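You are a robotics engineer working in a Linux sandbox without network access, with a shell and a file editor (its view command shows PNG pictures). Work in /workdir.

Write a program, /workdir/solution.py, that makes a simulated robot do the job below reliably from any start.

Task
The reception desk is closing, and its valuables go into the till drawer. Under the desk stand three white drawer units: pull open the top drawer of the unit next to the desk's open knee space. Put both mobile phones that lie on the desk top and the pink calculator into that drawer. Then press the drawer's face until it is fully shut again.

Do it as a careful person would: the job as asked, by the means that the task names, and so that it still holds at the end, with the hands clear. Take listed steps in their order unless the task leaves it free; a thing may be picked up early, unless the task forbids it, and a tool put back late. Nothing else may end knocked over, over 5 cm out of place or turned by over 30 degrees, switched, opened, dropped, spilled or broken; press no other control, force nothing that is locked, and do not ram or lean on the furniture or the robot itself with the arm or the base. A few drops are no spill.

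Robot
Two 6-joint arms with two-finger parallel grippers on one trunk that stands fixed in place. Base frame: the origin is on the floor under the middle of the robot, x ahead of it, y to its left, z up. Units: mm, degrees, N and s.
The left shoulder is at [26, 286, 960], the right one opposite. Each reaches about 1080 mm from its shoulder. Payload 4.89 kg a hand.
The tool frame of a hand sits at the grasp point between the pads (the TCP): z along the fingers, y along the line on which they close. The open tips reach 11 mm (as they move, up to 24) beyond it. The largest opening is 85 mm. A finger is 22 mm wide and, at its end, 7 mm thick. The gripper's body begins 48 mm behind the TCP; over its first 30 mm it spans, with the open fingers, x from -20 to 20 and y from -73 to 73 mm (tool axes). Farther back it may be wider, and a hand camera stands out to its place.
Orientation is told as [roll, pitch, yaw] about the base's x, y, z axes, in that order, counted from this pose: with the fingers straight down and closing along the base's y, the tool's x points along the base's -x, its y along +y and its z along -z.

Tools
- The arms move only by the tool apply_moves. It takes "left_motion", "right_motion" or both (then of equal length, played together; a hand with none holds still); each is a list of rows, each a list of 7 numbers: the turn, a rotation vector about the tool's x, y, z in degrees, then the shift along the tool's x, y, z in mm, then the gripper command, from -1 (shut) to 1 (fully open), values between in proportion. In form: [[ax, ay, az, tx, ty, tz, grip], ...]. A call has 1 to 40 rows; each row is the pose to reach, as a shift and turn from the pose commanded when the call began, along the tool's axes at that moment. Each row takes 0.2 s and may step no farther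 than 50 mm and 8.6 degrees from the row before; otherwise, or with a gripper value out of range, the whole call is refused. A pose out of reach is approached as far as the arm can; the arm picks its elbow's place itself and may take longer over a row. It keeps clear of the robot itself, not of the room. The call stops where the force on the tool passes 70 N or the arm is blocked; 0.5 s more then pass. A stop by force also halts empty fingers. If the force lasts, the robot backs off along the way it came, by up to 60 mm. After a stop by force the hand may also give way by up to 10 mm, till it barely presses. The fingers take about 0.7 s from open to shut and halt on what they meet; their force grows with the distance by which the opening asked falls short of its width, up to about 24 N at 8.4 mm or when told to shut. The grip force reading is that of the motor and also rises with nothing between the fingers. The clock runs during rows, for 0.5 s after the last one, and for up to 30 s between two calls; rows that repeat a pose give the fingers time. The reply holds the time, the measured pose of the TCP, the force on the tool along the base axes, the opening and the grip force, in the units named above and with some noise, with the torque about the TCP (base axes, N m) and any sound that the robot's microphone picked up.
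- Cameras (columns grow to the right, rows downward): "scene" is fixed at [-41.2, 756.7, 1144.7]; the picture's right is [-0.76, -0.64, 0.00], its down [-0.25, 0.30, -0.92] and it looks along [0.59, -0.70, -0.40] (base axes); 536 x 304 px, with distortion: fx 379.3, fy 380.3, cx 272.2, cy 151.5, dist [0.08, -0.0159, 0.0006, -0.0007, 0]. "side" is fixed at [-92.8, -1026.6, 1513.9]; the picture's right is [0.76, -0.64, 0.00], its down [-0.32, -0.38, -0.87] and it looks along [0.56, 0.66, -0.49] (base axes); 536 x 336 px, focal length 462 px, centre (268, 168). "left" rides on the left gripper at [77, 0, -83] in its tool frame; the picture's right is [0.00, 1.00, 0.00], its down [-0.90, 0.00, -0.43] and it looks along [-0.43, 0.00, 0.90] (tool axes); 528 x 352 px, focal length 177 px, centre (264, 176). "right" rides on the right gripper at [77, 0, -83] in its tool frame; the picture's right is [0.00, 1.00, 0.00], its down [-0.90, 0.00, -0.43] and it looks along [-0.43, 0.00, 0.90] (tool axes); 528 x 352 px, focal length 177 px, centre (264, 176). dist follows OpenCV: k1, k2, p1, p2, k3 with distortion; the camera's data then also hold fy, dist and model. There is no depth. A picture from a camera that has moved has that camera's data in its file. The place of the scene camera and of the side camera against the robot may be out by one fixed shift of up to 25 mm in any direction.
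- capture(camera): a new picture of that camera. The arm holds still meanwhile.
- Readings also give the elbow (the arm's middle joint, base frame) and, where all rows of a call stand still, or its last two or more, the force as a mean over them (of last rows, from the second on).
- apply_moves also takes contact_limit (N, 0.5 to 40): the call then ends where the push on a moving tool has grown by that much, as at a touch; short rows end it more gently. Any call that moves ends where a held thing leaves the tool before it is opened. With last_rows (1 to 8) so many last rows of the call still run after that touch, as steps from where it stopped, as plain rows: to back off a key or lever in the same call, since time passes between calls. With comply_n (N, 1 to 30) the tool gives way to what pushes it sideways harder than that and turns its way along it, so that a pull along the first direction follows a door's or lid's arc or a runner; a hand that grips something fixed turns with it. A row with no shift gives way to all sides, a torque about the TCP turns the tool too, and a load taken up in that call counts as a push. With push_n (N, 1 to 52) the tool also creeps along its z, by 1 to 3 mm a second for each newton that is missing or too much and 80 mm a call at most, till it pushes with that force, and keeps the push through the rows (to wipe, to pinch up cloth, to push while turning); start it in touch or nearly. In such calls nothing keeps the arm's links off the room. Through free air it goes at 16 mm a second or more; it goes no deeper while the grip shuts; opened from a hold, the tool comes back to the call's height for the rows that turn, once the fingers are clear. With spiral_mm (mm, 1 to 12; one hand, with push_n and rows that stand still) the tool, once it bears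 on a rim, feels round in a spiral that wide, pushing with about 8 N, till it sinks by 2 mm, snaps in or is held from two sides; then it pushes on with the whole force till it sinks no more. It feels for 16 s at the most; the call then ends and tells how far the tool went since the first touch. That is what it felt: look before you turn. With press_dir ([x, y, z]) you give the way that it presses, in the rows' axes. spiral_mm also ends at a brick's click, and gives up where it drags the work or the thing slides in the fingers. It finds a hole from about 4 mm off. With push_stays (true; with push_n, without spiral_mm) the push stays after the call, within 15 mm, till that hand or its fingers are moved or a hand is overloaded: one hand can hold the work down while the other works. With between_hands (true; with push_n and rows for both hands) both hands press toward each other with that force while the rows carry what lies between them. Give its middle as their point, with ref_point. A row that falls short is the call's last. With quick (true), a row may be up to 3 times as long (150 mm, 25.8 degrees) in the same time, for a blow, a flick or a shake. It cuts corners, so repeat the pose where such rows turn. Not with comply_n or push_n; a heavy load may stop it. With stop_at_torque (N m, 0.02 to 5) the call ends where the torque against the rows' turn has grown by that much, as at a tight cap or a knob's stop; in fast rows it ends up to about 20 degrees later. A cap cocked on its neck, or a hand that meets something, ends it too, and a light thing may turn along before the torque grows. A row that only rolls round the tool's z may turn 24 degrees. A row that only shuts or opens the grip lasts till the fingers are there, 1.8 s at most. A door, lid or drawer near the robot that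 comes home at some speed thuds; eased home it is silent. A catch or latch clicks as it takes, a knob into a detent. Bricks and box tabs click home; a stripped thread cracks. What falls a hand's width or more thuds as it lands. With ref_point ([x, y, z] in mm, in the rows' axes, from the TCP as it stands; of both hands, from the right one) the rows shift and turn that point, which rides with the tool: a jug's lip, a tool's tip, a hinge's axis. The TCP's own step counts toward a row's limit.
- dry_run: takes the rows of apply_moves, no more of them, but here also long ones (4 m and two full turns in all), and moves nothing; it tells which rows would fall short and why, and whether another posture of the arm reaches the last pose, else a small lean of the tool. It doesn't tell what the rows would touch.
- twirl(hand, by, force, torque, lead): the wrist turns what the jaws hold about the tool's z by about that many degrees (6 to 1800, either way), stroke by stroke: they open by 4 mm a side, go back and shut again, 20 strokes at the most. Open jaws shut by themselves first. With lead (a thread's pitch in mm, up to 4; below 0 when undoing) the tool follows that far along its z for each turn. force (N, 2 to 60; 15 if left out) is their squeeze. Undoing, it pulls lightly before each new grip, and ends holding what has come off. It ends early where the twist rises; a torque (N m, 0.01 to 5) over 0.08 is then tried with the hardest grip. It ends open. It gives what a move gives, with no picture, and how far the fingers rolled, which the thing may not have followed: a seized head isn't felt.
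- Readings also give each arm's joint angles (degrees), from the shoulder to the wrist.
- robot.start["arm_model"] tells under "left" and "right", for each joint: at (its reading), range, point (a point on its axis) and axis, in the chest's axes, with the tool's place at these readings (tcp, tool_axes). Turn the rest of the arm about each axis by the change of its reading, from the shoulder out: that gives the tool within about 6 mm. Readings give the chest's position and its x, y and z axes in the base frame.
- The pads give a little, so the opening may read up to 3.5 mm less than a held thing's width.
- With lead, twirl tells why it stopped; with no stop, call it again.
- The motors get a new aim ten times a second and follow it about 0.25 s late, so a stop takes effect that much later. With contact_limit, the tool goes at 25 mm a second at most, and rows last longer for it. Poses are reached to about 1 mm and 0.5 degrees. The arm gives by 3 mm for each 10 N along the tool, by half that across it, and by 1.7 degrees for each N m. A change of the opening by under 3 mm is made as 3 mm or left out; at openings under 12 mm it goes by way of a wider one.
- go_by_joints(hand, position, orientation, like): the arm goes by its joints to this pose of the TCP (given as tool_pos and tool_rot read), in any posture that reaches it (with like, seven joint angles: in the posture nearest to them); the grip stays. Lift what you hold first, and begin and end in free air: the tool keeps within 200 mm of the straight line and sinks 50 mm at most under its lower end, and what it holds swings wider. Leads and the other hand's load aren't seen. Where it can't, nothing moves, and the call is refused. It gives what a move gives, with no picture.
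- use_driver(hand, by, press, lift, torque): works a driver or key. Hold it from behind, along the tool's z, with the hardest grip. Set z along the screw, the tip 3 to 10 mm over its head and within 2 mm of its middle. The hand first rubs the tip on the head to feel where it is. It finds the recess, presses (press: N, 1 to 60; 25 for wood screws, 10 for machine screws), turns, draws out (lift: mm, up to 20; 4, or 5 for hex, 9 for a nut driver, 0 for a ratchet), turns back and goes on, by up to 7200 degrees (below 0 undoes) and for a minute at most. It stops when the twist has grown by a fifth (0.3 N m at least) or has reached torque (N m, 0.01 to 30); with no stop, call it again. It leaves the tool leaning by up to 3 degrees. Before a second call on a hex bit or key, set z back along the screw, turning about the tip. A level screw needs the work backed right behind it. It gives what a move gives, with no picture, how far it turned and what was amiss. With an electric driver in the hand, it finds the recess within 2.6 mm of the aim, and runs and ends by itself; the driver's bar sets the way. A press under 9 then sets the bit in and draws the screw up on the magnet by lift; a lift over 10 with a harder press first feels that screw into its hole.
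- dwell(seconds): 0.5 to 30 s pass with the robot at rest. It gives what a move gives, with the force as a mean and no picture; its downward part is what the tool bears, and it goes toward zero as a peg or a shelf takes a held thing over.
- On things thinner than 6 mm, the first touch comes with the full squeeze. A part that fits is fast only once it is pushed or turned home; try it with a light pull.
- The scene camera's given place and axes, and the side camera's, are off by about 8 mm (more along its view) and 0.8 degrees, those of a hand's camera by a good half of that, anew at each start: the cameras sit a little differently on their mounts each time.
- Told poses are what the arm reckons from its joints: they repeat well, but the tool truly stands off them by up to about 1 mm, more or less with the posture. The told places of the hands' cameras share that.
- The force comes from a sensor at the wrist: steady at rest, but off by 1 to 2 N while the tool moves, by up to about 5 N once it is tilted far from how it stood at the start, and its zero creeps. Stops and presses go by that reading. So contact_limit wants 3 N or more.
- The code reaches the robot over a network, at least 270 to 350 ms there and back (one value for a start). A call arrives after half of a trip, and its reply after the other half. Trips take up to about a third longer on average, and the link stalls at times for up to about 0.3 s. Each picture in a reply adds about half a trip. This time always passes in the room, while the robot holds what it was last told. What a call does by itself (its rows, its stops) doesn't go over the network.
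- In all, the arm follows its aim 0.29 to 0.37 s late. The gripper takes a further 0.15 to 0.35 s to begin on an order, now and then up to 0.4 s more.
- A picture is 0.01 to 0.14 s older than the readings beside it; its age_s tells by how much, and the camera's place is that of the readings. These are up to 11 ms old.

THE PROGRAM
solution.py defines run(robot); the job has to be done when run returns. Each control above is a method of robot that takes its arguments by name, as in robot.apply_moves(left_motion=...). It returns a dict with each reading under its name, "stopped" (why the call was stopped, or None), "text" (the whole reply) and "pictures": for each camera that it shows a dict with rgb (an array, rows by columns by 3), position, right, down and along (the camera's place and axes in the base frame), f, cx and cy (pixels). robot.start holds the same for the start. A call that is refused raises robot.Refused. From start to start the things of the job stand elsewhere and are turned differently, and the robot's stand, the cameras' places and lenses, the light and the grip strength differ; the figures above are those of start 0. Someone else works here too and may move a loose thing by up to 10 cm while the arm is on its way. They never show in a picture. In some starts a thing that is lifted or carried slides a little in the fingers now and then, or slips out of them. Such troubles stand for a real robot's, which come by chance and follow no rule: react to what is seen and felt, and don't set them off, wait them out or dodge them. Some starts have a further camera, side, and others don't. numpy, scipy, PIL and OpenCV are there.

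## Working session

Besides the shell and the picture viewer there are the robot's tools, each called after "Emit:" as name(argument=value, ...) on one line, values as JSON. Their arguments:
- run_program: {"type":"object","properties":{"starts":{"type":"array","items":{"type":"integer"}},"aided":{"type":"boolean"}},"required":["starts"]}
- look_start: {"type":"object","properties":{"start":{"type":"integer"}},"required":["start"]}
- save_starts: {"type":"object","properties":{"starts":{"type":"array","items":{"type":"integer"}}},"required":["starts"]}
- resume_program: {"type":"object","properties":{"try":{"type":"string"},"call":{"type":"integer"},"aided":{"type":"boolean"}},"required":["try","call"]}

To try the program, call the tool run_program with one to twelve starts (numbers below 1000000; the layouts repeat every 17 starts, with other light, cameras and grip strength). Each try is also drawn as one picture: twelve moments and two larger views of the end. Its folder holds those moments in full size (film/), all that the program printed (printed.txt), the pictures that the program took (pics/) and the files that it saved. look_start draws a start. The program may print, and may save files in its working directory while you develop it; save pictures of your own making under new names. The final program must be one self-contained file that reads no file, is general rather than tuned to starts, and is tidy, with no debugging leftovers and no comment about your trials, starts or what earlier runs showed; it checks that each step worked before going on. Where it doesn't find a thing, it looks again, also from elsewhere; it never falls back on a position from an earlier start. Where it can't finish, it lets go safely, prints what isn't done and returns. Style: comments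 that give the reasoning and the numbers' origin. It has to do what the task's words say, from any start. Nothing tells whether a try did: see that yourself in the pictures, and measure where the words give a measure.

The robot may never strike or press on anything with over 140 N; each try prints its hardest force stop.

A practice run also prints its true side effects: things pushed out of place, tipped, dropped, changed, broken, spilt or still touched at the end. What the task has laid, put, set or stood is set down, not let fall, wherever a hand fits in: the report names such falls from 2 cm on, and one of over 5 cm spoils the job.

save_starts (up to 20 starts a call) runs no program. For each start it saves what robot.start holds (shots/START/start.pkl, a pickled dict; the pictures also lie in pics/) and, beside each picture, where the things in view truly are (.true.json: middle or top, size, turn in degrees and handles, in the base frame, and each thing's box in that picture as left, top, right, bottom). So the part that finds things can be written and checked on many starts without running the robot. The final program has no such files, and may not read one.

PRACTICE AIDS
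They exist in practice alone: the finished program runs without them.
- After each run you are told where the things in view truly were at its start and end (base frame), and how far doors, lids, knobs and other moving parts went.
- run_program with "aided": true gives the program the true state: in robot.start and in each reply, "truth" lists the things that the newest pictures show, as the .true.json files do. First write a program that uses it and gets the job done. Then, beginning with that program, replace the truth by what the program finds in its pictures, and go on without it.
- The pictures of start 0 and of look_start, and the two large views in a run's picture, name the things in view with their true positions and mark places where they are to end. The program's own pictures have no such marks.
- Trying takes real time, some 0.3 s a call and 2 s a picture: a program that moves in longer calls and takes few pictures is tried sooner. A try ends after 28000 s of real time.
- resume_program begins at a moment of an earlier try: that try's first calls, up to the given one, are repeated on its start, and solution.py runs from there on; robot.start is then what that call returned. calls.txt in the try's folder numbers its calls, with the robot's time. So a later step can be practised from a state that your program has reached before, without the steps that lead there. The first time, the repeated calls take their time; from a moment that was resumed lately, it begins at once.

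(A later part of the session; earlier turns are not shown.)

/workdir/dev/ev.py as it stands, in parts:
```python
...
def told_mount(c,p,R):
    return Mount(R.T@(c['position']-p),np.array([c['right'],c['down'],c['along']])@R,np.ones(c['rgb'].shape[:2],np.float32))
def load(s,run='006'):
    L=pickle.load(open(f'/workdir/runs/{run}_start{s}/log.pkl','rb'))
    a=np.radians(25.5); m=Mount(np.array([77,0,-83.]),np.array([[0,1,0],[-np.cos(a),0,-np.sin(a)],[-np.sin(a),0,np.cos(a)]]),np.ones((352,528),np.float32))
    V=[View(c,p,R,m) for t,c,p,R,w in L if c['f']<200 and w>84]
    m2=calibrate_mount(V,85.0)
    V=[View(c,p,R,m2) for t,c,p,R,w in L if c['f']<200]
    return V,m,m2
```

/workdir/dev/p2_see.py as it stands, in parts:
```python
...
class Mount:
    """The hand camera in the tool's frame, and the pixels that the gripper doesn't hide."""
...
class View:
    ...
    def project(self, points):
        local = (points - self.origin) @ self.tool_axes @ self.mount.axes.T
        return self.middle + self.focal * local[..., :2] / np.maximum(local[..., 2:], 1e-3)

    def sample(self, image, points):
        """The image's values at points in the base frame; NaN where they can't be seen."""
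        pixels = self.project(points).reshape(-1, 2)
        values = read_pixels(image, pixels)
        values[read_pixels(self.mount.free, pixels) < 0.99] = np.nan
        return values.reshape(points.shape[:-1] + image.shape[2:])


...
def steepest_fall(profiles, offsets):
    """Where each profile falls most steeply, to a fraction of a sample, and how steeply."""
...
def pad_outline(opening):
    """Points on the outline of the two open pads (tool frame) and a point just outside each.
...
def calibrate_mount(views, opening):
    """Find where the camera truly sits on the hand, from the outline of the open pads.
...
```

```bash
cd /workdir && ls -la . dev runs && cat dev/p1_head.py dev/p2_see.py
```

```text
.:
total 36
drwxr-xr-x  7 agent agent 4096 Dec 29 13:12 .
drwxr-xr-x 22 root  root  4096 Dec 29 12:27 ..
drwxr-xr-x  2 agent agent 4096 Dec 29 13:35 dev
drwxr-xr-x  2 agent agent 4096 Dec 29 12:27 pics
drwxr-xr-x 16 agent agent 4096 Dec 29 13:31 runs
drwxr-xr-x 19 agent agent 4096 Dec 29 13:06 shots
-rw-r--r--  1 agent agent 2997 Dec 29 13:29 solution.py
drwxr-xr-x  3 agent agent 4096 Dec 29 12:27 start0

dev:
total 22048
drwxr-xr-x 2 agent agent    4096 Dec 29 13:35 .
drwxr-xr-x 7 agent agent    4096 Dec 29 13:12 ..
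-rw-r--r-- 1 agent agent 2095683 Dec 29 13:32 a.png
-rw-r--r-- 1 agent agent 2574219 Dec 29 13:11 b.png
-rw-r--r-- 1 agent agent    2290 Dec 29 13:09 base0.py
-rw-r--r-- 1 agent agent    2102 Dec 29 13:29 base1.py
-rw-r--r-- 1 agent agent     927 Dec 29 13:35 ev.py
-rw-r--r-- 1 agent agent    1187 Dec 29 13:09 ex1.py
-rw-r--r-- 1 agent agent    1076 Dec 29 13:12 ex2.py
-rw-r--r-- 1 agent agent    1678 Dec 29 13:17 ex3.py
-rw-r--r-- 1 agent agent    1814 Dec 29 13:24 ex4.py
-rw-r--r-- 1 agent agent     895 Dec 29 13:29 ex5.py
-rw-r--r-- 1 agent agent    1550 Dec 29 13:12 geo.py
-rw-r--r-- 1 agent agent    1374 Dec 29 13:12 kin0.py
-rw-r--r-- 1 agent agent 2279424 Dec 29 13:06 m_left0.png
-rw-r--r-- 1 agent agent 1989296 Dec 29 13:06 m_left1.png
-rw-r--r-- 1 agent agent 2191893 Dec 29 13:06 m_right0.png
-rw-r--r-- 1 agent agent 1917475 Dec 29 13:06 m_right1.png
-rw-r--r-- 1 agent agent 2377703 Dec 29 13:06 m_scene0.png
-rw-r--r-- 1 agent agent 2047408 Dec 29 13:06 m_scene1.png
-rw-r--r-- 1 agent agent 2691761 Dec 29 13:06 m_side0.png
-rw-r--r-- 1 agent agent 2311396 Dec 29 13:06 m_side1.png
-rw-r--r-- 1 agent agent     800 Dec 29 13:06 mont.py
-rw-r--r-- 1 agent agent    3549 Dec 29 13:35 p1_head.py
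-rw-r--r-- 1 agent agent    7334 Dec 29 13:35 p2_see.py
-rw-r--r-- 1 agent agent     266 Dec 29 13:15 showlog.py
-rw-r--r-- 1 agent agent     722 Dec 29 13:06 summ.py
-rw-r--r-- 1 agent agent     290 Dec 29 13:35 t1.py

runs:
total 64
drwxr-xr-x 16 agent agent 4096 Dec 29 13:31 .
drwxr-xr-x  7 agent agent 4096 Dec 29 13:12 ..
drwxr-xr-x  4 agent agent 4096 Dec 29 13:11 002_start0
drwxr-xr-x  4 agent agent 4096 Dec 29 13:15 003_start4
drwxr-xr-x  4 agent agent 4096 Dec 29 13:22 004_start4
drwxr-xr-x  4 agent agent 4096 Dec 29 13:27 005_start0
drwxr-xr-x  4 agent agent 4096 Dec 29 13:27 005_start13
drwxr-xr-x  4 agent agent 4096 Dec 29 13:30 006_start0
drwxr-xr-x  4 agent agent 4096 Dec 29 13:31 006_start1
drwxr-xr-x  4 agent agent 4096 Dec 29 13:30 006_start2
drwxr-xr-x  4 agent agent 4096 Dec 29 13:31 006_start3
drwxr-xr-x  4 agent agent 4096 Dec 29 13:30 006_start4
drwxr-xr-x  4 agent agent 4096 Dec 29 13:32 006_start5
drwxr-xr-x  4 agent agent 4096 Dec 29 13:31 006_start6
drwxr-xr-x  4 agent agent 4096 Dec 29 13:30 006_start7
drwxr-xr-x  4 agent agent 4096 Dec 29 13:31 006_start8
"""Lock two phones and the pink calculator away in the top drawer beside the knee space.

The right arm does all the work and sees with its own hand camera; the left arm only makes
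room.  Units are mm, degrees and N.  Sizes of the furniture and of the things are fixed and
stand below; where anything is, is measured anew in every run.
"""
from dataclasses import dataclass, replace

import cv2
import numpy as np
from scipy import ndimage
from scipy.optimize import least_squares
from scipy.spatial.transform import Rotation

# ---- The furniture, as measured by touch.  Depths count from the desk's front edge inward.
DESK_TOP = 730.0
DESK_DEPTH = 620.0       # the part of the top that is searched; the arm reaches about 500
BAR_DEPTH = -18.0        # the handle bar of a shut drawer stands out this far
BAR_HEIGHTS = (570.0, 400.0, 130.0)
BAR_LENGTH = 164.0
FACE_DEPTH = 20.0        # the face of a shut drawer
FACE_TOP = 634.6
FACE_THICKNESS = 18.0
FACE_HALF_WIDTH = 207.0
TRAVEL = 325.0           # from shut to the runners' end stop
DRAWER_FLOOR = 537.0
DRAWER_RIM = 600.0
DRAWER_HALF_WIDTH = 160.0
DRAWER_FRONT_WALL = 30.0  # from the face to the inside: the panel and the box's own wall

X, Y, Z = np.eye(3)
DOWN = np.diag([-1.0, 1.0, -1.0])  # the tool's axes at orientation [0, 0, 0]


@dataclass(frozen=True)
class Kind:
    """A kind of thing to put away."""
    name: str
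    length: float
    width: float
    thickness: float  # of the case; the calculator's keys stand 3 mm higher
    rim: float        # how far inside its outline a fingertip may press to slide it


PHONE = Kind("phone", 152.0, 73.0, 9.0, 18.0)
# The calculator's keys begin 9 mm inside its outline, and they are not to be pressed.
CALCULATOR = Kind("calculator", 116.0, 80.0, 12.6, 5.0)
WANTED = (PHONE, PHONE, CALCULATOR)


class Failure(Exception):
    """A step did not work and cannot be repeated safely."""


def direction(angle):
    """The level unit vector at that angle from the base's x."""
    return np.array([np.cos(np.radians(angle)), np.sin(np.radians(angle)), 0.0])


def wrap(angle, period=360.0):
    return (angle + period / 2) % period - period / 2


@dataclass(frozen=True)
class Item:
    """A thing that lies flat: its middle, the heading of its length, the height under it."""
    kind: Kind
    x: float
    y: float
    yaw: float
    level: float

    @property
    def centre(self):
        return np.array([self.x, self.y, self.level])

    def point(self, along, across, up=0.0):
        """Base coordinates of places given in the thing's own axes."""
        along, across, up = (np.asarray(v, float)[..., None] for v in (along, across, up))
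        return (self.centre + along * direction(self.yaw) + across * direction(self.yaw + 90)
                + up * Z)

    def distance(self, other):
        return float(np.hypot(self.x - other.x, self.y - other.y))


@dataclass(frozen=True)
class Desk:
    """A point on the desk's front edge and the heading into the desk."""
    x: float
    y: float
    yaw: float

    def point(self, depth, left, z):
        depth, left, z = (np.asarray(v, float)[..., None] for v in (depth, left, z))
        return (np.array([self.x, self.y, 0.0]) + depth * direction(self.yaw)
                + left * direction(self.yaw + 90) + z * Z)

    def local(self, points):
        """Depth, distance to the left and height of points in the base frame."""
        axes = np.array([direction(self.yaw), direction(self.yaw + 90), Z])
        return (np.asarray(points) - [self.x, self.y, 0.0]) @ axes.T


# ======================================================================== seeing

@dataclass(frozen=True)
class Mount:
    """The hand camera in the tool's frame, and the pixels that the gripper doesn't hide."""
    origin: np.ndarray
    axes: np.ndarray  # rows: the picture's right, its down, the line of view
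    free: np.ndarray


class View:
    """A picture of the hand camera together with the pose of the tool that took it."""

    def __init__(self, picture, position, axes, mount):
        self.rgb = np.asarray(picture["rgb"], np.float32)
        self.grey = self.rgb.mean(axis=2)
        self.focal = float(picture["f"])
        # Pixel centres lie at whole numbers here, half a pixel short of the camera's count.
        self.middle = np.array([picture["cx"], picture["cy"]]) - 0.5
        self.tool_position, self.tool_axes, self.mount = position, axes, mount

    @property
    def origin(self):
        return self.tool_position + self.tool_axes @ self.mount.origin

    def project(self, points):
        local = (points - self.origin) @ self.tool_axes @ self.mount.axes.T
        return self.middle + self.focal * local[..., :2] / np.maximum(local[..., 2:], 1e-3)

    def sample(self, image, points):
        """The image's values at points in the base frame; NaN where they can't be seen."""
        pixels = self.project(points).reshape(-1, 2)
        values = read_pixels(image, pixels)
        values[read_pixels(self.mount.free, pixels) < 0.99] = np.nan
        return values.reshape(points.shape[:-1] + image.shape[2:])


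def read_pixels(image, pixels):
    """Bilinear values at a list of pixels, 0 outside the image."""
    padded = np.zeros((-(-len(pixels) // 1024) * 1024, 2), np.float32)  # remap wants a 2-D map
    padded[:len(pixels)] = np.clip(pixels, -9, 9999)
    values = cv2.remap(image, padded.reshape(-1, 1024, 2), None, cv2.INTER_LINEAR)
    return values.reshape((-1,) + image.shape[2:])[:len(pixels)]


def known_mean(values, axis, least=1):
    """The mean of the values that aren't NaN, and NaN where they are fewer than least."""
    count = np.isfinite(values).sum(axis)
    return np.where(count >= least, np.nansum(values, axis) / np.maximum(count, 1), np.nan)


def steepest_fall(profiles, offsets):
    """Where each profile falls most steeply, to a fraction of a sample, and how steeply."""
    fall = np.nan_to_num(-np.gradient(profiles, offsets, axis=1))
    rows = np.arange(len(fall))
    best = fall[:, 1:-1].argmax(axis=1) + 1
    # The fall's centre of mass is steadier than its peak where the picture is grainy.
    near = np.abs(np.arange(len(offsets)) - best[:, None]) <= len(offsets) // 5
    weight = np.maximum(fall - 0.5 * fall[rows, best, None], 0) * near + 1e-12
    return (weight * offsets).sum(axis=1) / weight.sum(axis=1), fall[rows, best]


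def pad_outline(opening):
    """Points on the outline of the two open pads (tool frame) and a point just outside each.

    A pad is 22 mm wide, 7.5 mm thick and 37 mm long, and ends 11 mm beyond the TCP.
    """
    inner, outer = opening / 2, opening / 2 + 7.5
    edges = [((11, inner + 1.5, 11), (11, outer - 1.5, 11), (0, 0, 1), 4),  # the tip, near side
             ((9, inner, 11), (-9, inner, 11), (0, -1, 0), 7),             # the tip, inner side
             ((-11, inner, 8), (-11, inner, -22), (0, -1, 0), 12),         # far side of the pad
             ((11, outer, 9.5), (11, outer, 5), (0, 1, 0), 3)]             # its back
    points = np.vstack([np.linspace(a, b, n) for a, b, _, n in edges])
    along = np.vstack([np.tile(np.subtract(b, a), (n, 1)) for a, b, _, n in edges])
    out = np.vstack([np.tile(o, (n, 1)) for _, _, o, n in edges])
    return [np.vstack([v, v * [1, -1, 1]]) for v in (points, along, out)]


def calibrate_mount(views, opening):
    """Find where the camera truly sits on the hand, from the outline of the open pads.

    The told place is off by several millimetres, but the calculator leaves only 2.5 mm to
    each finger.  In the brightest of several pictures, pixel by pixel, the black gripper
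    stands on an evenly light ground.
    """
    told, view = views[0].mount, views[0]
    image = np.max([v.grey for v in views], axis=0)
    image /= np.percentile(image, 75)
    points, along, out = pad_outline(opening)

    def pixels(change, places):
        axes = Rotation.from_rotvec(change[3:], degrees=True).as_matrix() @ told.axes
        local = (places - told.origin - change[:3] @ told.axes) @ axes.T
        return view.middle + view.focal * local[..., :2] / local[..., 2:]

    change = np.zeros(6)
    at = pixels(change, points)
    normal = (pixels(change, points + 0.01 * along) - at)[:, ::-1] * [1, -1]
    normal *= np.sign(((pixels(change, points + out) - at) * normal).sum(axis=1))[:, None]
    normal /= np.linalg.norm(normal, axis=1, keepdims=True)

    # First the shift alone, on a grid that spans three times the told error.
    shifts = np.mgrid[-14:15:1.5, -14:15:1.5, -26:27:2].reshape(3, -1).T
    at = pixels(change, points - (shifts @ told.axes)[:, None])
    contrast = (read_pixels(image, (at + 2.5 * normal).reshape(-1, 2))
                - read_pixels(image, (at - 2.5 * normal).reshape(-1, 2)))
    change[:3] = shifts[contrast.reshape(len(shifts), -1).mean(axis=1).argmax()]

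    # Then shift and turn.  The pads say little about the turn, so the told 0.5 degrees hold it.
    offsets = np.linspace(-4, 4, 33)
    for _ in range(3):
        at = pixels(change, points)
        across = at[:, None] + offsets[:, None] * normal[:, None]
        found, _ = steepest_fall(-read_pixels(image, across.reshape(-1, 2)).reshape(len(at), -1),
                                 offsets)
        edge = at + found[:, None] * normal

        def misses(v):  # v[6]: bright surroundings bleed into a dark outline all round
            return np.r_[(((pixels(v[:6], points) - edge) * normal).sum(axis=1) - v[6]) / 0.3,
                         v[3:6] / 0.4, v[6] / 0.5]

        fit = least_squares(misses, np.r_[change, 0.0], loss="soft_l1")
        change = fit.x[:6]
    if np.median(np.abs(fit.fun)) > 1.5:
        return None
    hidden, _ = ndimage.label(image < 0.4)
    gripper = np.isin(hidden, hidden[-1][hidden[-1] > 0])
    return Mount(told.origin + change[:3] @ told.axes,
                 Rotation.from_rotvec(change[3:], degrees=True).as_matrix() @ told.axes,
                 np.float32(~ndimage.binary_dilation(gripper, iterations=3)))


def find_desk_edge(views):
    """The desk's front edge: the long line where the light top ends over the darker floor."""
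    depth, left = np.arange(450.0, 850.0, 1.0), np.arange(-400.0, 401.0, 20.0)
    middle = np.mean([v.origin[1] for v in views])
    best = (0.0, None)
    for yaw in np.arange(-10, 10.1, 0.25):
        frame = Desk(0.0, middle, yaw)
        grid = frame.point(depth[None, :], left[:, None], DESK_TOP)
        grey = np.log(np.stack([v.sample(v.grey, grid) for v in views]) + 10)
        rise = np.clip(grey[..., 6:] - grey[..., :-6], -0.7, 0.7)
        score = np.nan_to_num(known_mean(rise.reshape(-1, rise.shape[-1]), 0, least=30))
        score = ndimage.gaussian_filter1d(score, 1.0)
        if score.max() > best[0]:
            best = (score.max(), Desk(*frame.point(depth[score.argmax() + 3], 0, 0)[:2], yaw))
    return best[1] if best[0] > 0.15 else None
```

```bash
cd /workdir && cat dev/ev.py dev/t1.py dev/kin0.py dev/geo.py dev/summ.py dev/mont.py dev/showlog.py dev/base1.py; cat solution.py
```

```text
import pickle,sys,time,glob,numpy as np
sys.path.insert(0,'/workdir/dev')
np.set_printoptions(precision=2,suppress=True,linewidth=200)
from summ import things
from mont import mont
import os
src=''.join(open('/workdir/dev/'+f).read() for f in ['p1_head.py','p2_see.py','p3_plan.py'] if os.path.exists('/workdir/dev/'+f))
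exec(compile(src,'S','exec'),globals())
def told_mount(c,p,R):
    return Mount(R.T@(c['position']-p),np.array([c['right'],c['down'],c['along']])@R,np.ones(c['rgb'].shape[:2],np.float32))
def load(s,run='006'):
    L=pickle.load(open(f'/workdir/runs/{run}_start{s}/log.pkl','rb'))
    a=np.radians(25.5); m=Mount(np.array([77,0,-83.]),np.array([[0,1,0],[-np.cos(a),0,-np.sin(a)],[-np.sin(a),0,np.cos(a)]]),np.ones((352,528),np.float32))
    V=[View(c,p,R,m) for t,c,p,R,w in L if c['f']<200 and w>84]
    m2=calibrate_mount(V,85.0)
    V=[View(c,p,R,m2) for t,c,p,R,w in L if c['f']<200]
    return V,m,m2
exec(open('/workdir/dev/ev.py').read())
for s in range(9):
    t=time.time(); V,m,m2=load(s); t1=time.time()
    d=find_desk_edge(V[2:8])
    print(s,m2.origin-m.origin,np.degrees(Rotation.from_matrix(m2.axes@m.axes.T).as_rotvec()),round(d.x,1),d.yaw,round(t1-t,2),round(time.time()-t1,2))
import numpy as np
from scipy.spatial.transform import Rotation as Rot
BASE=np.array([60.,-420.,960.]); A2,A3,D4,D5,D6=425.,392.,134.,100.,242.
def ik(p,R):
    z=R[:,2]; W=np.asarray(p,float)-D6*z-BASE
    r=np.hypot(W[0],W[1])
    if r<D4: return None
    q1=np.arctan2(W[1],W[0])-np.arcsin(D4/r)
    u=np.array([np.cos(q1),np.sin(q1),0]); v=np.array([-u[1],u[0],0]); Z=np.array([0,0,1.])
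    d=-np.arcsin(np.clip(z@v,-1,1))
    a=-np.cross(v,z)/np.cos(d)
    phi=np.arctan2(-a[2],a@u)
    w1=W-D4*v-D5*a
    h,k=w1@u,w1[2]; c=(h*h+k*k-A2**2-A3**2)/(2*A2*A3)
    if abs(c)>1: return None
    q4=np.arccos(c); q2=np.arctan2(h,k)-np.arctan2(A3*np.sin(q4),A2+A3*c)
    q5=q2+q4-phi
    q7=np.arctan2(-R[:,0]@np.cross(z,a),-R[:,0]@a)
    return np.degrees([q1,q2,0,q4,q5,np.pi/2+d,q7]).round(1)
if __name__=='__main__':
    from base0 import *
    print(ik([800,-400.2,1079.8],rpy2R([0,-15,0])),[-9.7, 25.1, 0.0, 73.2, 112.9, 87.7, -9.3])
    print(ik([800,-400,1080],rpy2R([0,0,90])),[-8.9, 33.9, 0.0, 54.6, 88.4, 90.0, -98.7])
    for y0 in (130,280):
      for x in (632,480,400): print(y0,x,ik([x,y0,570],rot(Y,-42)@rpy2R([0,0,90])))
      for x in (500,300,260): print(y0,x,ik([x,y0-100,615],rpy2R([0,0,90])))
      for x in (350,560): print('place',y0,x,ik([x,y0+100,520],rpy2R([0,0,0])))
      for x in (662,500): print('push',y0,x,ik([x,y0-140,570],rpy2R([0,-45,0])))
import numpy as np, cv2
def ray(c,u,v):
    fy=c.get('fy',c['f']); x=(u-c['cx'])/c['f']; y=(v-c['cy'])/fy
    if 'dist' in c:
        x,y=cv2.undistortPoints(np.array([[[x,y]]],float),np.eye(3),np.array(c['dist'],float))[0,0]
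    return np.array(c['along'])+x*np.array(c['right'])+y*np.array(c['down'])
def onplane(c,u,v,axis,val):
    d=ray(c,u,v); p=np.array(c['position']); return (p+d*(val-p[axis])/d[axis]).round(1)
def tri(obs):
    A=np.zeros((3,3));b=np.zeros(3)
    for c,u,v in obs:
        d=ray(c,u,v); d/=np.linalg.norm(d); M=np.eye(3)-np.outer(d,d); A+=M; b+=M@np.array(c['position'])
    return np.linalg.solve(A,b).round(1)
def proj(c,P):
    d=np.asarray(P,float)-np.array(c['position']); z=d@c['along']; x=d@c['right']/z; y=d@c['down']/z
    if 'dist' in c:
        k=c['dist']; r=x*x+y*y; s=1+k[0]*r+k[1]*r*r; x=x*s;y=y*s
    return np.stack([c['cx']+c['f']*x,c['cy']+c.get('fy',c['f'])*y],-1)
def crop(rgb,x0,y0,x1,y1,s,out=None,grid=20,gamma=1):
    im=cv2.resize(rgb[y0:y1,x0:x1],None,fx=s,fy=s,interpolation=cv2.INTER_CUBIC)
    if gamma!=1: im=(255*(im/255.)**gamma).astype(np.uint8)
    im=im.copy()
    if grid:
      for x in range(-(-x0//grid)*grid,x1,grid): cv2.line(im,(int((x-x0+.5)*s),0),(int((x-x0+.5)*s),8),(255,0,0),1); cv2.putText(im,str(x),(int((x-x0)*s),20),0,0.4,(255,0,0),1)
      for y in range(-(-y0//grid)*grid,y1,grid): cv2.line(im,(0,int((y-y0+.5)*s)),(8,int((y-y0+.5)*s)),(255,0,0),1); cv2.putText(im,str(y),(10,int((y-y0)*s)+5),0,0.4,(255,0,0),1)
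    if out: cv2.imwrite(out,im[...,::-1])
    return im
import pickle,json,glob,sys
import numpy as np, cv2
def things(s):
    T={}
    for c in ['scene','right','left','side']:
        try: j=json.load(open(f'shots/{s}/pics/000_{c}.true.json'))
        except: continue
        for t in j['things']:
            T[(t['name'],tuple(t['centre']))]=t
    return list(T.values())
if __name__=='__main__':
  for s in map(int,sys.argv[1:]):
    d=pickle.load(open(f'shots/{s}/start.pkl','rb'))
    print('==',s,list(d['pictures']),d['left_tool_pos'],d['right_tool_pos'],d['left_tool_rot'],d['right_tool_rot'],d['chest position'])
    for t in things(s):
        print('   ',t['name'],t['centre'],t.get('size'),t.get('yaw'),t.get('handles',''),t.get('axis',''),t.get('shut_open',''))
import pickle,sys,numpy as np,cv2
def mont(ims,cols,out,labels=None):
    h=max(i.shape[0] for i in ims); w=max(i.shape[1] for i in ims)
    rows=(len(ims)+cols-1)//cols
    M=np.zeros((rows*h,cols*w,3),np.uint8)
    for k,i in enumerate(ims):
        r,c=divmod(k,cols); M[r*h:r*h+i.shape[0],c*w:c*w+i.shape[1]]=i
        if labels: cv2.putText(M,str(labels[k]),(c*w+4,r*h+16),0,0.55,(255,0,0),2)
    cv2.imwrite(out,M[...,::-1])
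if __name__=='__main__':
    for cam in ['scene','side','left','right']:
      for part,rng in enumerate([range(0,9),range(9,17)]):
        ims=[];L=[]
        for s in rng:
            d=pickle.load(open(f'shots/{s}/start.pkl','rb'))
            if cam in d['pictures']: ims.append(d['pictures'][cam]['rgb']);L.append(s)
        mont(ims,3,f'dev/m_{cam}{part}.png',L)
import pickle,sys
sys.path.insert(0,'/workdir/dev')
from mont import mont
L=pickle.load(open(sys.argv[1]+'/log.pkl','rb'))
idx=[int(a) for a in sys.argv[2:]] or range(len(L))
mont([L[i][1]['rgb'] for i in idx],3,'/workdir/dev/a.png',[f'{i} {L[i][0]}' for i in idx])
import numpy as np, pickle, time
from scipy.spatial.transform import Rotation as Rot
DOWN=np.diag([-1.,1.,-1.])
def rpy2R(a): return Rot.from_euler('xyz',a,degrees=True).as_matrix()@DOWN
def R2rpy(R): return Rot.from_matrix(R@DOWN).as_euler('xyz',degrees=True)
def rot(axis,deg): return Rot.from_rotvec(np.asarray(axis,float)*np.radians(deg)).as_matrix()
X,Y,Z=np.eye(3)
LOG=[]
class Hand:
    def __init__(s,robot,name):
        s.robot=robot; s.name=name; s.grip=1.; s.take(robot.start); s.cp,s.cR=s.p.copy(),s.R.copy()
    def take(s,r):
        s.r=r; n=s.name
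        if n+'_tool_pos' not in r: return
        s.p=np.array(r[n+'_tool_pos']); s.R=rpy2R(r[n+'_tool_rot']); s.F=np.array(r[n+'_contact_force']); s.w=r[n+'_gripper_width']; s.q=r[n+'_joint angles']
    def rows(s,poses,step=40,turn=7):
        out=[]; p0,R0=s.cp,s.cR
        for p,R in poses:
            p=np.asarray(p,float); rv=Rot.from_matrix(R0.T@R).as_rotvec()
            n=max(1,int(np.ceil(max(np.linalg.norm(p-p0)/step,np.degrees(np.linalg.norm(rv))/turn))))
            for k in range(1,n+1): out.append((p0+(p-p0)*k/n,R0@Rot.from_rotvec(rv*k/n).as_matrix()))
            p0,R0=p,R
        return out
    def go(s,poses,grip=None,step=40,turn=7,hold=0,**kw):
        if grip is not None: s.grip=grip
        path=s.rows(poses,step,turn); path+=[path[-1]]*hold
        for i in range(0,len(path),40):
            part=path[i:i+40]
            rows=[[*map(float,np.degrees(Rot.from_matrix(s.cR.T@R).as_rotvec())),*map(float,s.cR.T@(p-s.cp)),float(s.grip)] for p,R in part]
            r=s.robot.apply_moves(**{s.name+'_motion':rows},**kw); s.take(r)
            s.cp,s.cR=part[-1]
            err=s.p-s.cp
            pass
            if r['stopped'] or np.linalg.norm(err)>8:
                print('STOP',s.name,s.p,err,r['stopped']); s.cp,s.cR=s.p.copy(),s.R.copy(); return r
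        return r
    def shot(s,tag,cam=None):
        r=s.robot.capture(camera=cam or s.name)
        LOG.append((tag,r['pictures'][cam or s.name],s.p.copy(),s.R.copy(),s.w))
        return r
def dump():
    pickle.dump(LOG,open('log.pkl','wb'))
import numpy as np, pickle, time
from scipy.spatial.transform import Rotation as Rot
DOWN=np.diag([-1.,1.,-1.])
def rpy2R(a): return Rot.from_euler('xyz',a,degrees=True).as_matrix()@DOWN
def R2rpy(R): return Rot.from_matrix(R@DOWN).as_euler('xyz',degrees=True)
def rot(axis,deg): return Rot.from_rotvec(np.asarray(axis,float)*np.radians(deg)).as_matrix()
X,Y,Z=np.eye(3)
LOG=[]
class Hand:
    def __init__(s,robot,name):
        s.robot=robot; s.name=name; s.grip=1.; s.take(robot.start); s.cp,s.cR=s.p.copy(),s.R.copy()
    def take(s,r):
        s.r=r; n=s.name
        if n+'_tool_pos' not in r: return
        s.p=np.array(r[n+'_tool_pos']); s.R=rpy2R(r[n+'_tool_rot']); s.F=np.array(r[n+'_contact_force']); s.w=r[n+'_gripper_width']; s.q=r[n+'_joint angles']
    def rows(s,poses,step=40,turn=7):
        out=[]; p0,R0=s.cp,s.cR
        for p,R in poses:
            p=np.asarray(p,float); rv=Rot.from_matrix(R0.T@R).as_rotvec()
            n=max(1,int(np.ceil(max(np.linalg.norm(p-p0)/step,np.degrees(np.linalg.norm(rv))/turn))))
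            for k in range(1,n+1): out.append((p0+(p-p0)*k/n,R0@Rot.from_rotvec(rv*k/n).as_matrix()))
            p0,R0=p,R
        return out
    def go(s,poses,grip=None,step=40,turn=7,hold=0,**kw):
        if grip is not None: s.grip=grip
        path=s.rows(poses,step,turn); path+=[path[-1]]*hold
        for i in range(0,len(path),40):
            part=path[i:i+40]
            rows=[[*map(float,np.degrees(Rot.from_matrix(s.cR.T@R).as_rotvec())),*map(float,s.cR.T@(p-s.cp)),float(s.grip)] for p,R in part]
            r=s.robot.apply_moves(**{s.name+'_motion':rows},**kw); s.take(r)
            s.cp,s.cR=part[-1]
            err=s.p-s.cp
            pass
            if r['stopped'] or np.linalg.norm(err)>8:
                print('STOP',s.name,s.p,err,r['stopped']); s.cp,s.cR=s.p.copy(),s.R.copy(); return r
        return r
    def shot(s,tag,cam=None):
        r=s.robot.capture(camera=cam or s.name)
        LOG.append((tag,r['pictures'][cam or s.name],s.p.copy(),s.R.copy(),s.w))
        return r
def dump():
    pickle.dump(LOG,open('log.pkl','wb'))
def run(robot):
    L=Hand(robot,'left'); H=Hand(robot,'right')
    tr={t['name']:t for t in robot.start['truth']}
    h=np.array(tr['top supplies pedestal drawer']['handles'][0]); e=h[0]+18; y0=h[1]
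    L.go([((L.p[0],L.p[1],1100),DOWN),((450,700,1100),DOWN)])
    H.go([((H.p[0],H.p[1],1050),DOWN),((470,0,1000),DOWN),((450,100,880),rpy2R([0,-18,0]))]); H.shot('first')
    H.go([((e-150,y0,740),rpy2R([0,-28,0]))]); H.shot('second')
    H.go([((e-150,y0-100,1000),rpy2R([0,-10,0]))])
    T={}
    for x,y,pt in [(70,-330,-8),(190,-330,-22),(190,-570,-22),(190,-810,-22),(70,-810,-8),(70,-570,-8)]:
        H.go([((e+x,y0+y,1160),rpy2R([0,pt,0]))]); r=H.shot('survey')
        for t in r['truth']: T[(t['name'],tuple(np.round(np.array(t['centre'])/20)))]=t
    H.go([((e+220,y0-520,1120),rpy2R([0,0,0]))]); H.shot('mid')
    pickle.dump((list(T.values()),h),open('truth.pkl','wb'))
    dump()
```

```bash
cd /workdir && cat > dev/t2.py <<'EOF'
exec(open('/workdir/dev/ev.py').read())
for s in range(9):
    L=pickle.load(open(f'/workdir/runs/006_start{s}/log.pkl','rb'))
    M=[told_mount(c,p,R) for t,c,p,R,w in L]
    o=np.array([m.origin for m in M]); a=np.array([m.axes[2] for m in M]); r=np.array([m.axes[0] for m in M])
    c=L[0][1]
    print(s,o.mean(0),o.std(0),np.degrees(np.arctan2(-a[:,0],a[:,2])).mean().round(2),np.degrees(np.arctan2(-a[:,0],a[:,2])).std().round(2),r.mean(0)*57,c['f'],c['cx'],c['cy'],c['rgb'].shape,[k for k in c if k not in('rgb',)] if s==0 else '')
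print(L[3][1]['right'],L[3][1]['down'],L[3][1]['position'],L[3][2])
EOF
python3 dev/t2.py; python3 dev/t1.py
```

```text
0 [ 77.55   0.71 -83.48] [0.18 0.23 0.28] 25.55 0.1 [-0.04 57.   -0.12] 176.7 264.0 176.0 (352, 528, 3) ['position', 'right', 'down', 'along', 'f', 'cx', 'cy', 'age_s']
1 [ 76.36   1.22 -83.05] [0.2  0.26 0.25] 25.42 0.13 [-0.02 57.   -0.05] 176.7 264.0 176.0 (352, 528, 3) 
2 [ 77.26   0.79 -83.25] [0.34 0.17 0.32] 25.56 0.13 [ 0.06 57.    0.05] 176.7 264.0 176.0 (352, 528, 3) 
3 [ 76.02   0.31 -83.11] [0.27 0.29 0.35] 25.52 0.09 [ 0.11 57.   -0.02] 176.7 264.0 176.0 (352, 528, 3) 
4 [ 77.23  -1.01 -83.43] [0.21 0.19 0.26] 25.54 0.09 [ 0.07 57.   -0.02] 176.7 264.0 176.0 (352, 528, 3) 
5 [ 76.93   0.95 -83.29] [0.29 0.3  0.36] 25.45 0.15 [ 0.   57.    0.01] 176.7 264.0 176.0 (352, 528, 3) 
6 [ 76.25  -1.2  -83.4 ] [0.23 0.29 0.35] 25.5 0.07 [-0.06 57.   -0.07] 176.7 264.0 176.0 (352, 528, 3) 
7 [ 77.69   0.15 -83.56] [0.18 0.44 0.2 ] 25.5 0.07 [-0.02 57.   -0.08] 176.7 264.0 176.0 (352, 528, 3) 
8 [ 76.61   0.74 -83.02] [0.4  0.26 0.37] 25.45 0.09 [-0.02 57.   -0.03] 176.7 264.0 176.0 (352, 528, 3) 
[0. 1. 0.] [ 0.68 -0.    0.74] [ 737.3 -148.8 1208.6] [ 839.9 -150.3 1160.3]
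0 [-1.64  3.62 -3.6 ] [-0.5  -0.06 -0.12] 646.0 0.0 0.19 0.33
1 [  2.13   4.69 -12.01] [-0.21 -0.02 -0.34] 641.0 0.0 0.13 0.32
2 [-1.1   2.74 -3.5 ] [-0.75 -0.16  0.03] 645.0 0.0 0.1 0.32
3 [-1.85  3.   -5.51] [-0.52  0.02 -0.36] 644.0 0.25 0.1 0.32
4 [-4.14  0.13 11.24] [-1.   -0.21 -0.2 ] 643.0 0.0 0.1 0.34
5 [0.12 0.64 3.35] [-1.21 -0.09 -0.37] 642.0 0.0 0.1 0.33
6 [-2.27  0.25 -7.19] [-1.14  0.06 -0.06] 643.0 0.0 0.1 0.34
7 [-1.61 -2.62  3.24] [-0.34 -0.24 -0.36] 645.0 0.0 0.1 0.32
8 [-1.15 -3.39 13.57] [-0.7   0.13 -0.22] 645.0 0.0 0.1 0.36
```

```bash
cd /workdir && python3 - <<'EOF'
import re
s=open('dev/p2_see.py').read()
a=s.index('def calibrate_mount'); b=s.index('def find_desk_edge')
new='''def calibrate_mount(views, opening):
    """Find where the camera truly sits on the hand, from the outline of the open pads.

    The told place is off by several millimetres, but the calculator leaves only 2.5 mm to
    each finger.  The told axes are kept: their half degree doesn't count near the pads.  In
    the brightest of several pictures, pixel by pixel, the black gripper stands on a light ground.
    """
    told, view = views[0].mount, views[0]
    image = np.max([v.grey for v in views], axis=0)
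    image /= np.percentile(image, 75)
    points, along, out = pad_outline(opening)

    def pixels(places, shift):
        local = (places - told.origin) @ told.axes.T - shift
        return view.middle + view.focal * local[..., :2] / local[..., 2:]

    at = pixels(points, 0)
    normal = (pixels(points + 0.01 * along, 0) - at)[:, ::-1] * [1, -1]
    normal *= np.sign(((pixels(points + out, 0) - at) * normal).sum(axis=1))[:, None]
    normal /= np.linalg.norm(normal, axis=1, keepdims=True)

    # First on a grid that spans three times the told error, then edge by edge.
    shifts = np.mgrid[-14:15:1.5, -14:15:1.5, -26:27:2].reshape(3, -1).T
    at = pixels(points, shifts[:, None])
    contrast = read_pixels(image, at + 2.5 * normal) - read_pixels(image, at - 2.5 * normal)
    shift = shifts[contrast.mean(axis=1).argmax()]
    offsets = np.linspace(-4, 4, 33)
    for _ in range(3):
        at = pixels(points, shift)
        found, _ = steepest_fall(
            -read_pixels(image, at[:, None] + offsets[:, None] * normal[:, None]), offsets)
        edge = at + found[:, None] * normal

        def misses(v):  # in pixels; v[3]: light surroundings bleed into a dark outline all round
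            return np.r_[((pixels(points, v[:3]) - edge) * normal).sum(axis=1) - v[3], v[3]]

        fit = least_squares(misses, np.r_[shift, 0.0], loss="soft_l1", f_scale=0.3)
        shift = fit.x[:3]
    if np.median(np.abs(fit.fun)) > 0.6:
        return None
    hidden, _ = ndimage.label(image < 0.4)
    gripper = np.isin(hidden, hidden[-1][hidden[-1] > 0])
    return Mount(told.origin + shift @ told.axes, told.axes,
                 np.float32(~ndimage.binary_dilation(gripper, iterations=3)))


'''
s=s[:a]+new+s[b:]
a=s.index('    def sample(self'); b=s.index('def known_mean')
s=s[:a]+'''    def sample(self, image, points):
        """The image's values at points in the base frame; NaN where they can't be seen."""
        pixels = self.project(points)
        values = read_pixels(image, pixels)
        values[read_pixels(self.mount.free, pixels) < 0.99] = np.nan
        return values


def read_pixels(image, pixels):
    """Bilinear values at any array of pixels, 0 outside the image."""
    count = pixels.size // 2
    padded = np.zeros((-(-count // 1024) * 1024, 2), np.float32)  # remap wants a 2-D map
    padded[:count] = np.clip(pixels.reshape(-1, 2), -9, 9999)
    values = cv2.remap(image, padded.reshape(-1, 1024, 2), None, cv2.INTER_LINEAR)
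    channels = image.shape[2:]
    return values.reshape((-1,) + channels)[:count].reshape(pixels.shape[:-1] + channels)


'''+s[b:]
open('dev/p2_see.py','w').write(s)
EOF
python3 dev/t1.py; python3 dev/showlog.py runs/006_start0
```

```text
0 [-0.97  3.63 -2.88] [0. 0. 0.] 650.0 0.25 0.13 0.34
1 [  2.4    4.39 -11.59] [0. 0. 0.] 643.0 0.25 0.12 0.33
2 [ 0.03  3.1  -2.57] [0. 0. 0.] 650.0 -0.25 0.1 0.33
3 [-1.33  2.56 -4.42] [0. 0. 0.] 648.0 0.5 0.08 0.34
4 [-2.77  0.25 12.27] [0. 0. 0.] 650.0 0.0 0.08 0.32
5 [1.72 0.42 5.06] [0. 0. 0.] 651.0 0.25 0.08 0.34
6 [-0.45  0.08 -5.93] [0. 0. 0.] 651.0 0.0 0.09 0.35
7 [-1.19 -2.55  3.81] [0. 0. 0.] 647.0 0.25 0.09 0.32
8 [-0.25 -3.89 14.45] [0. 0. 0.] 650.0 0.0 0.07 0.32
```

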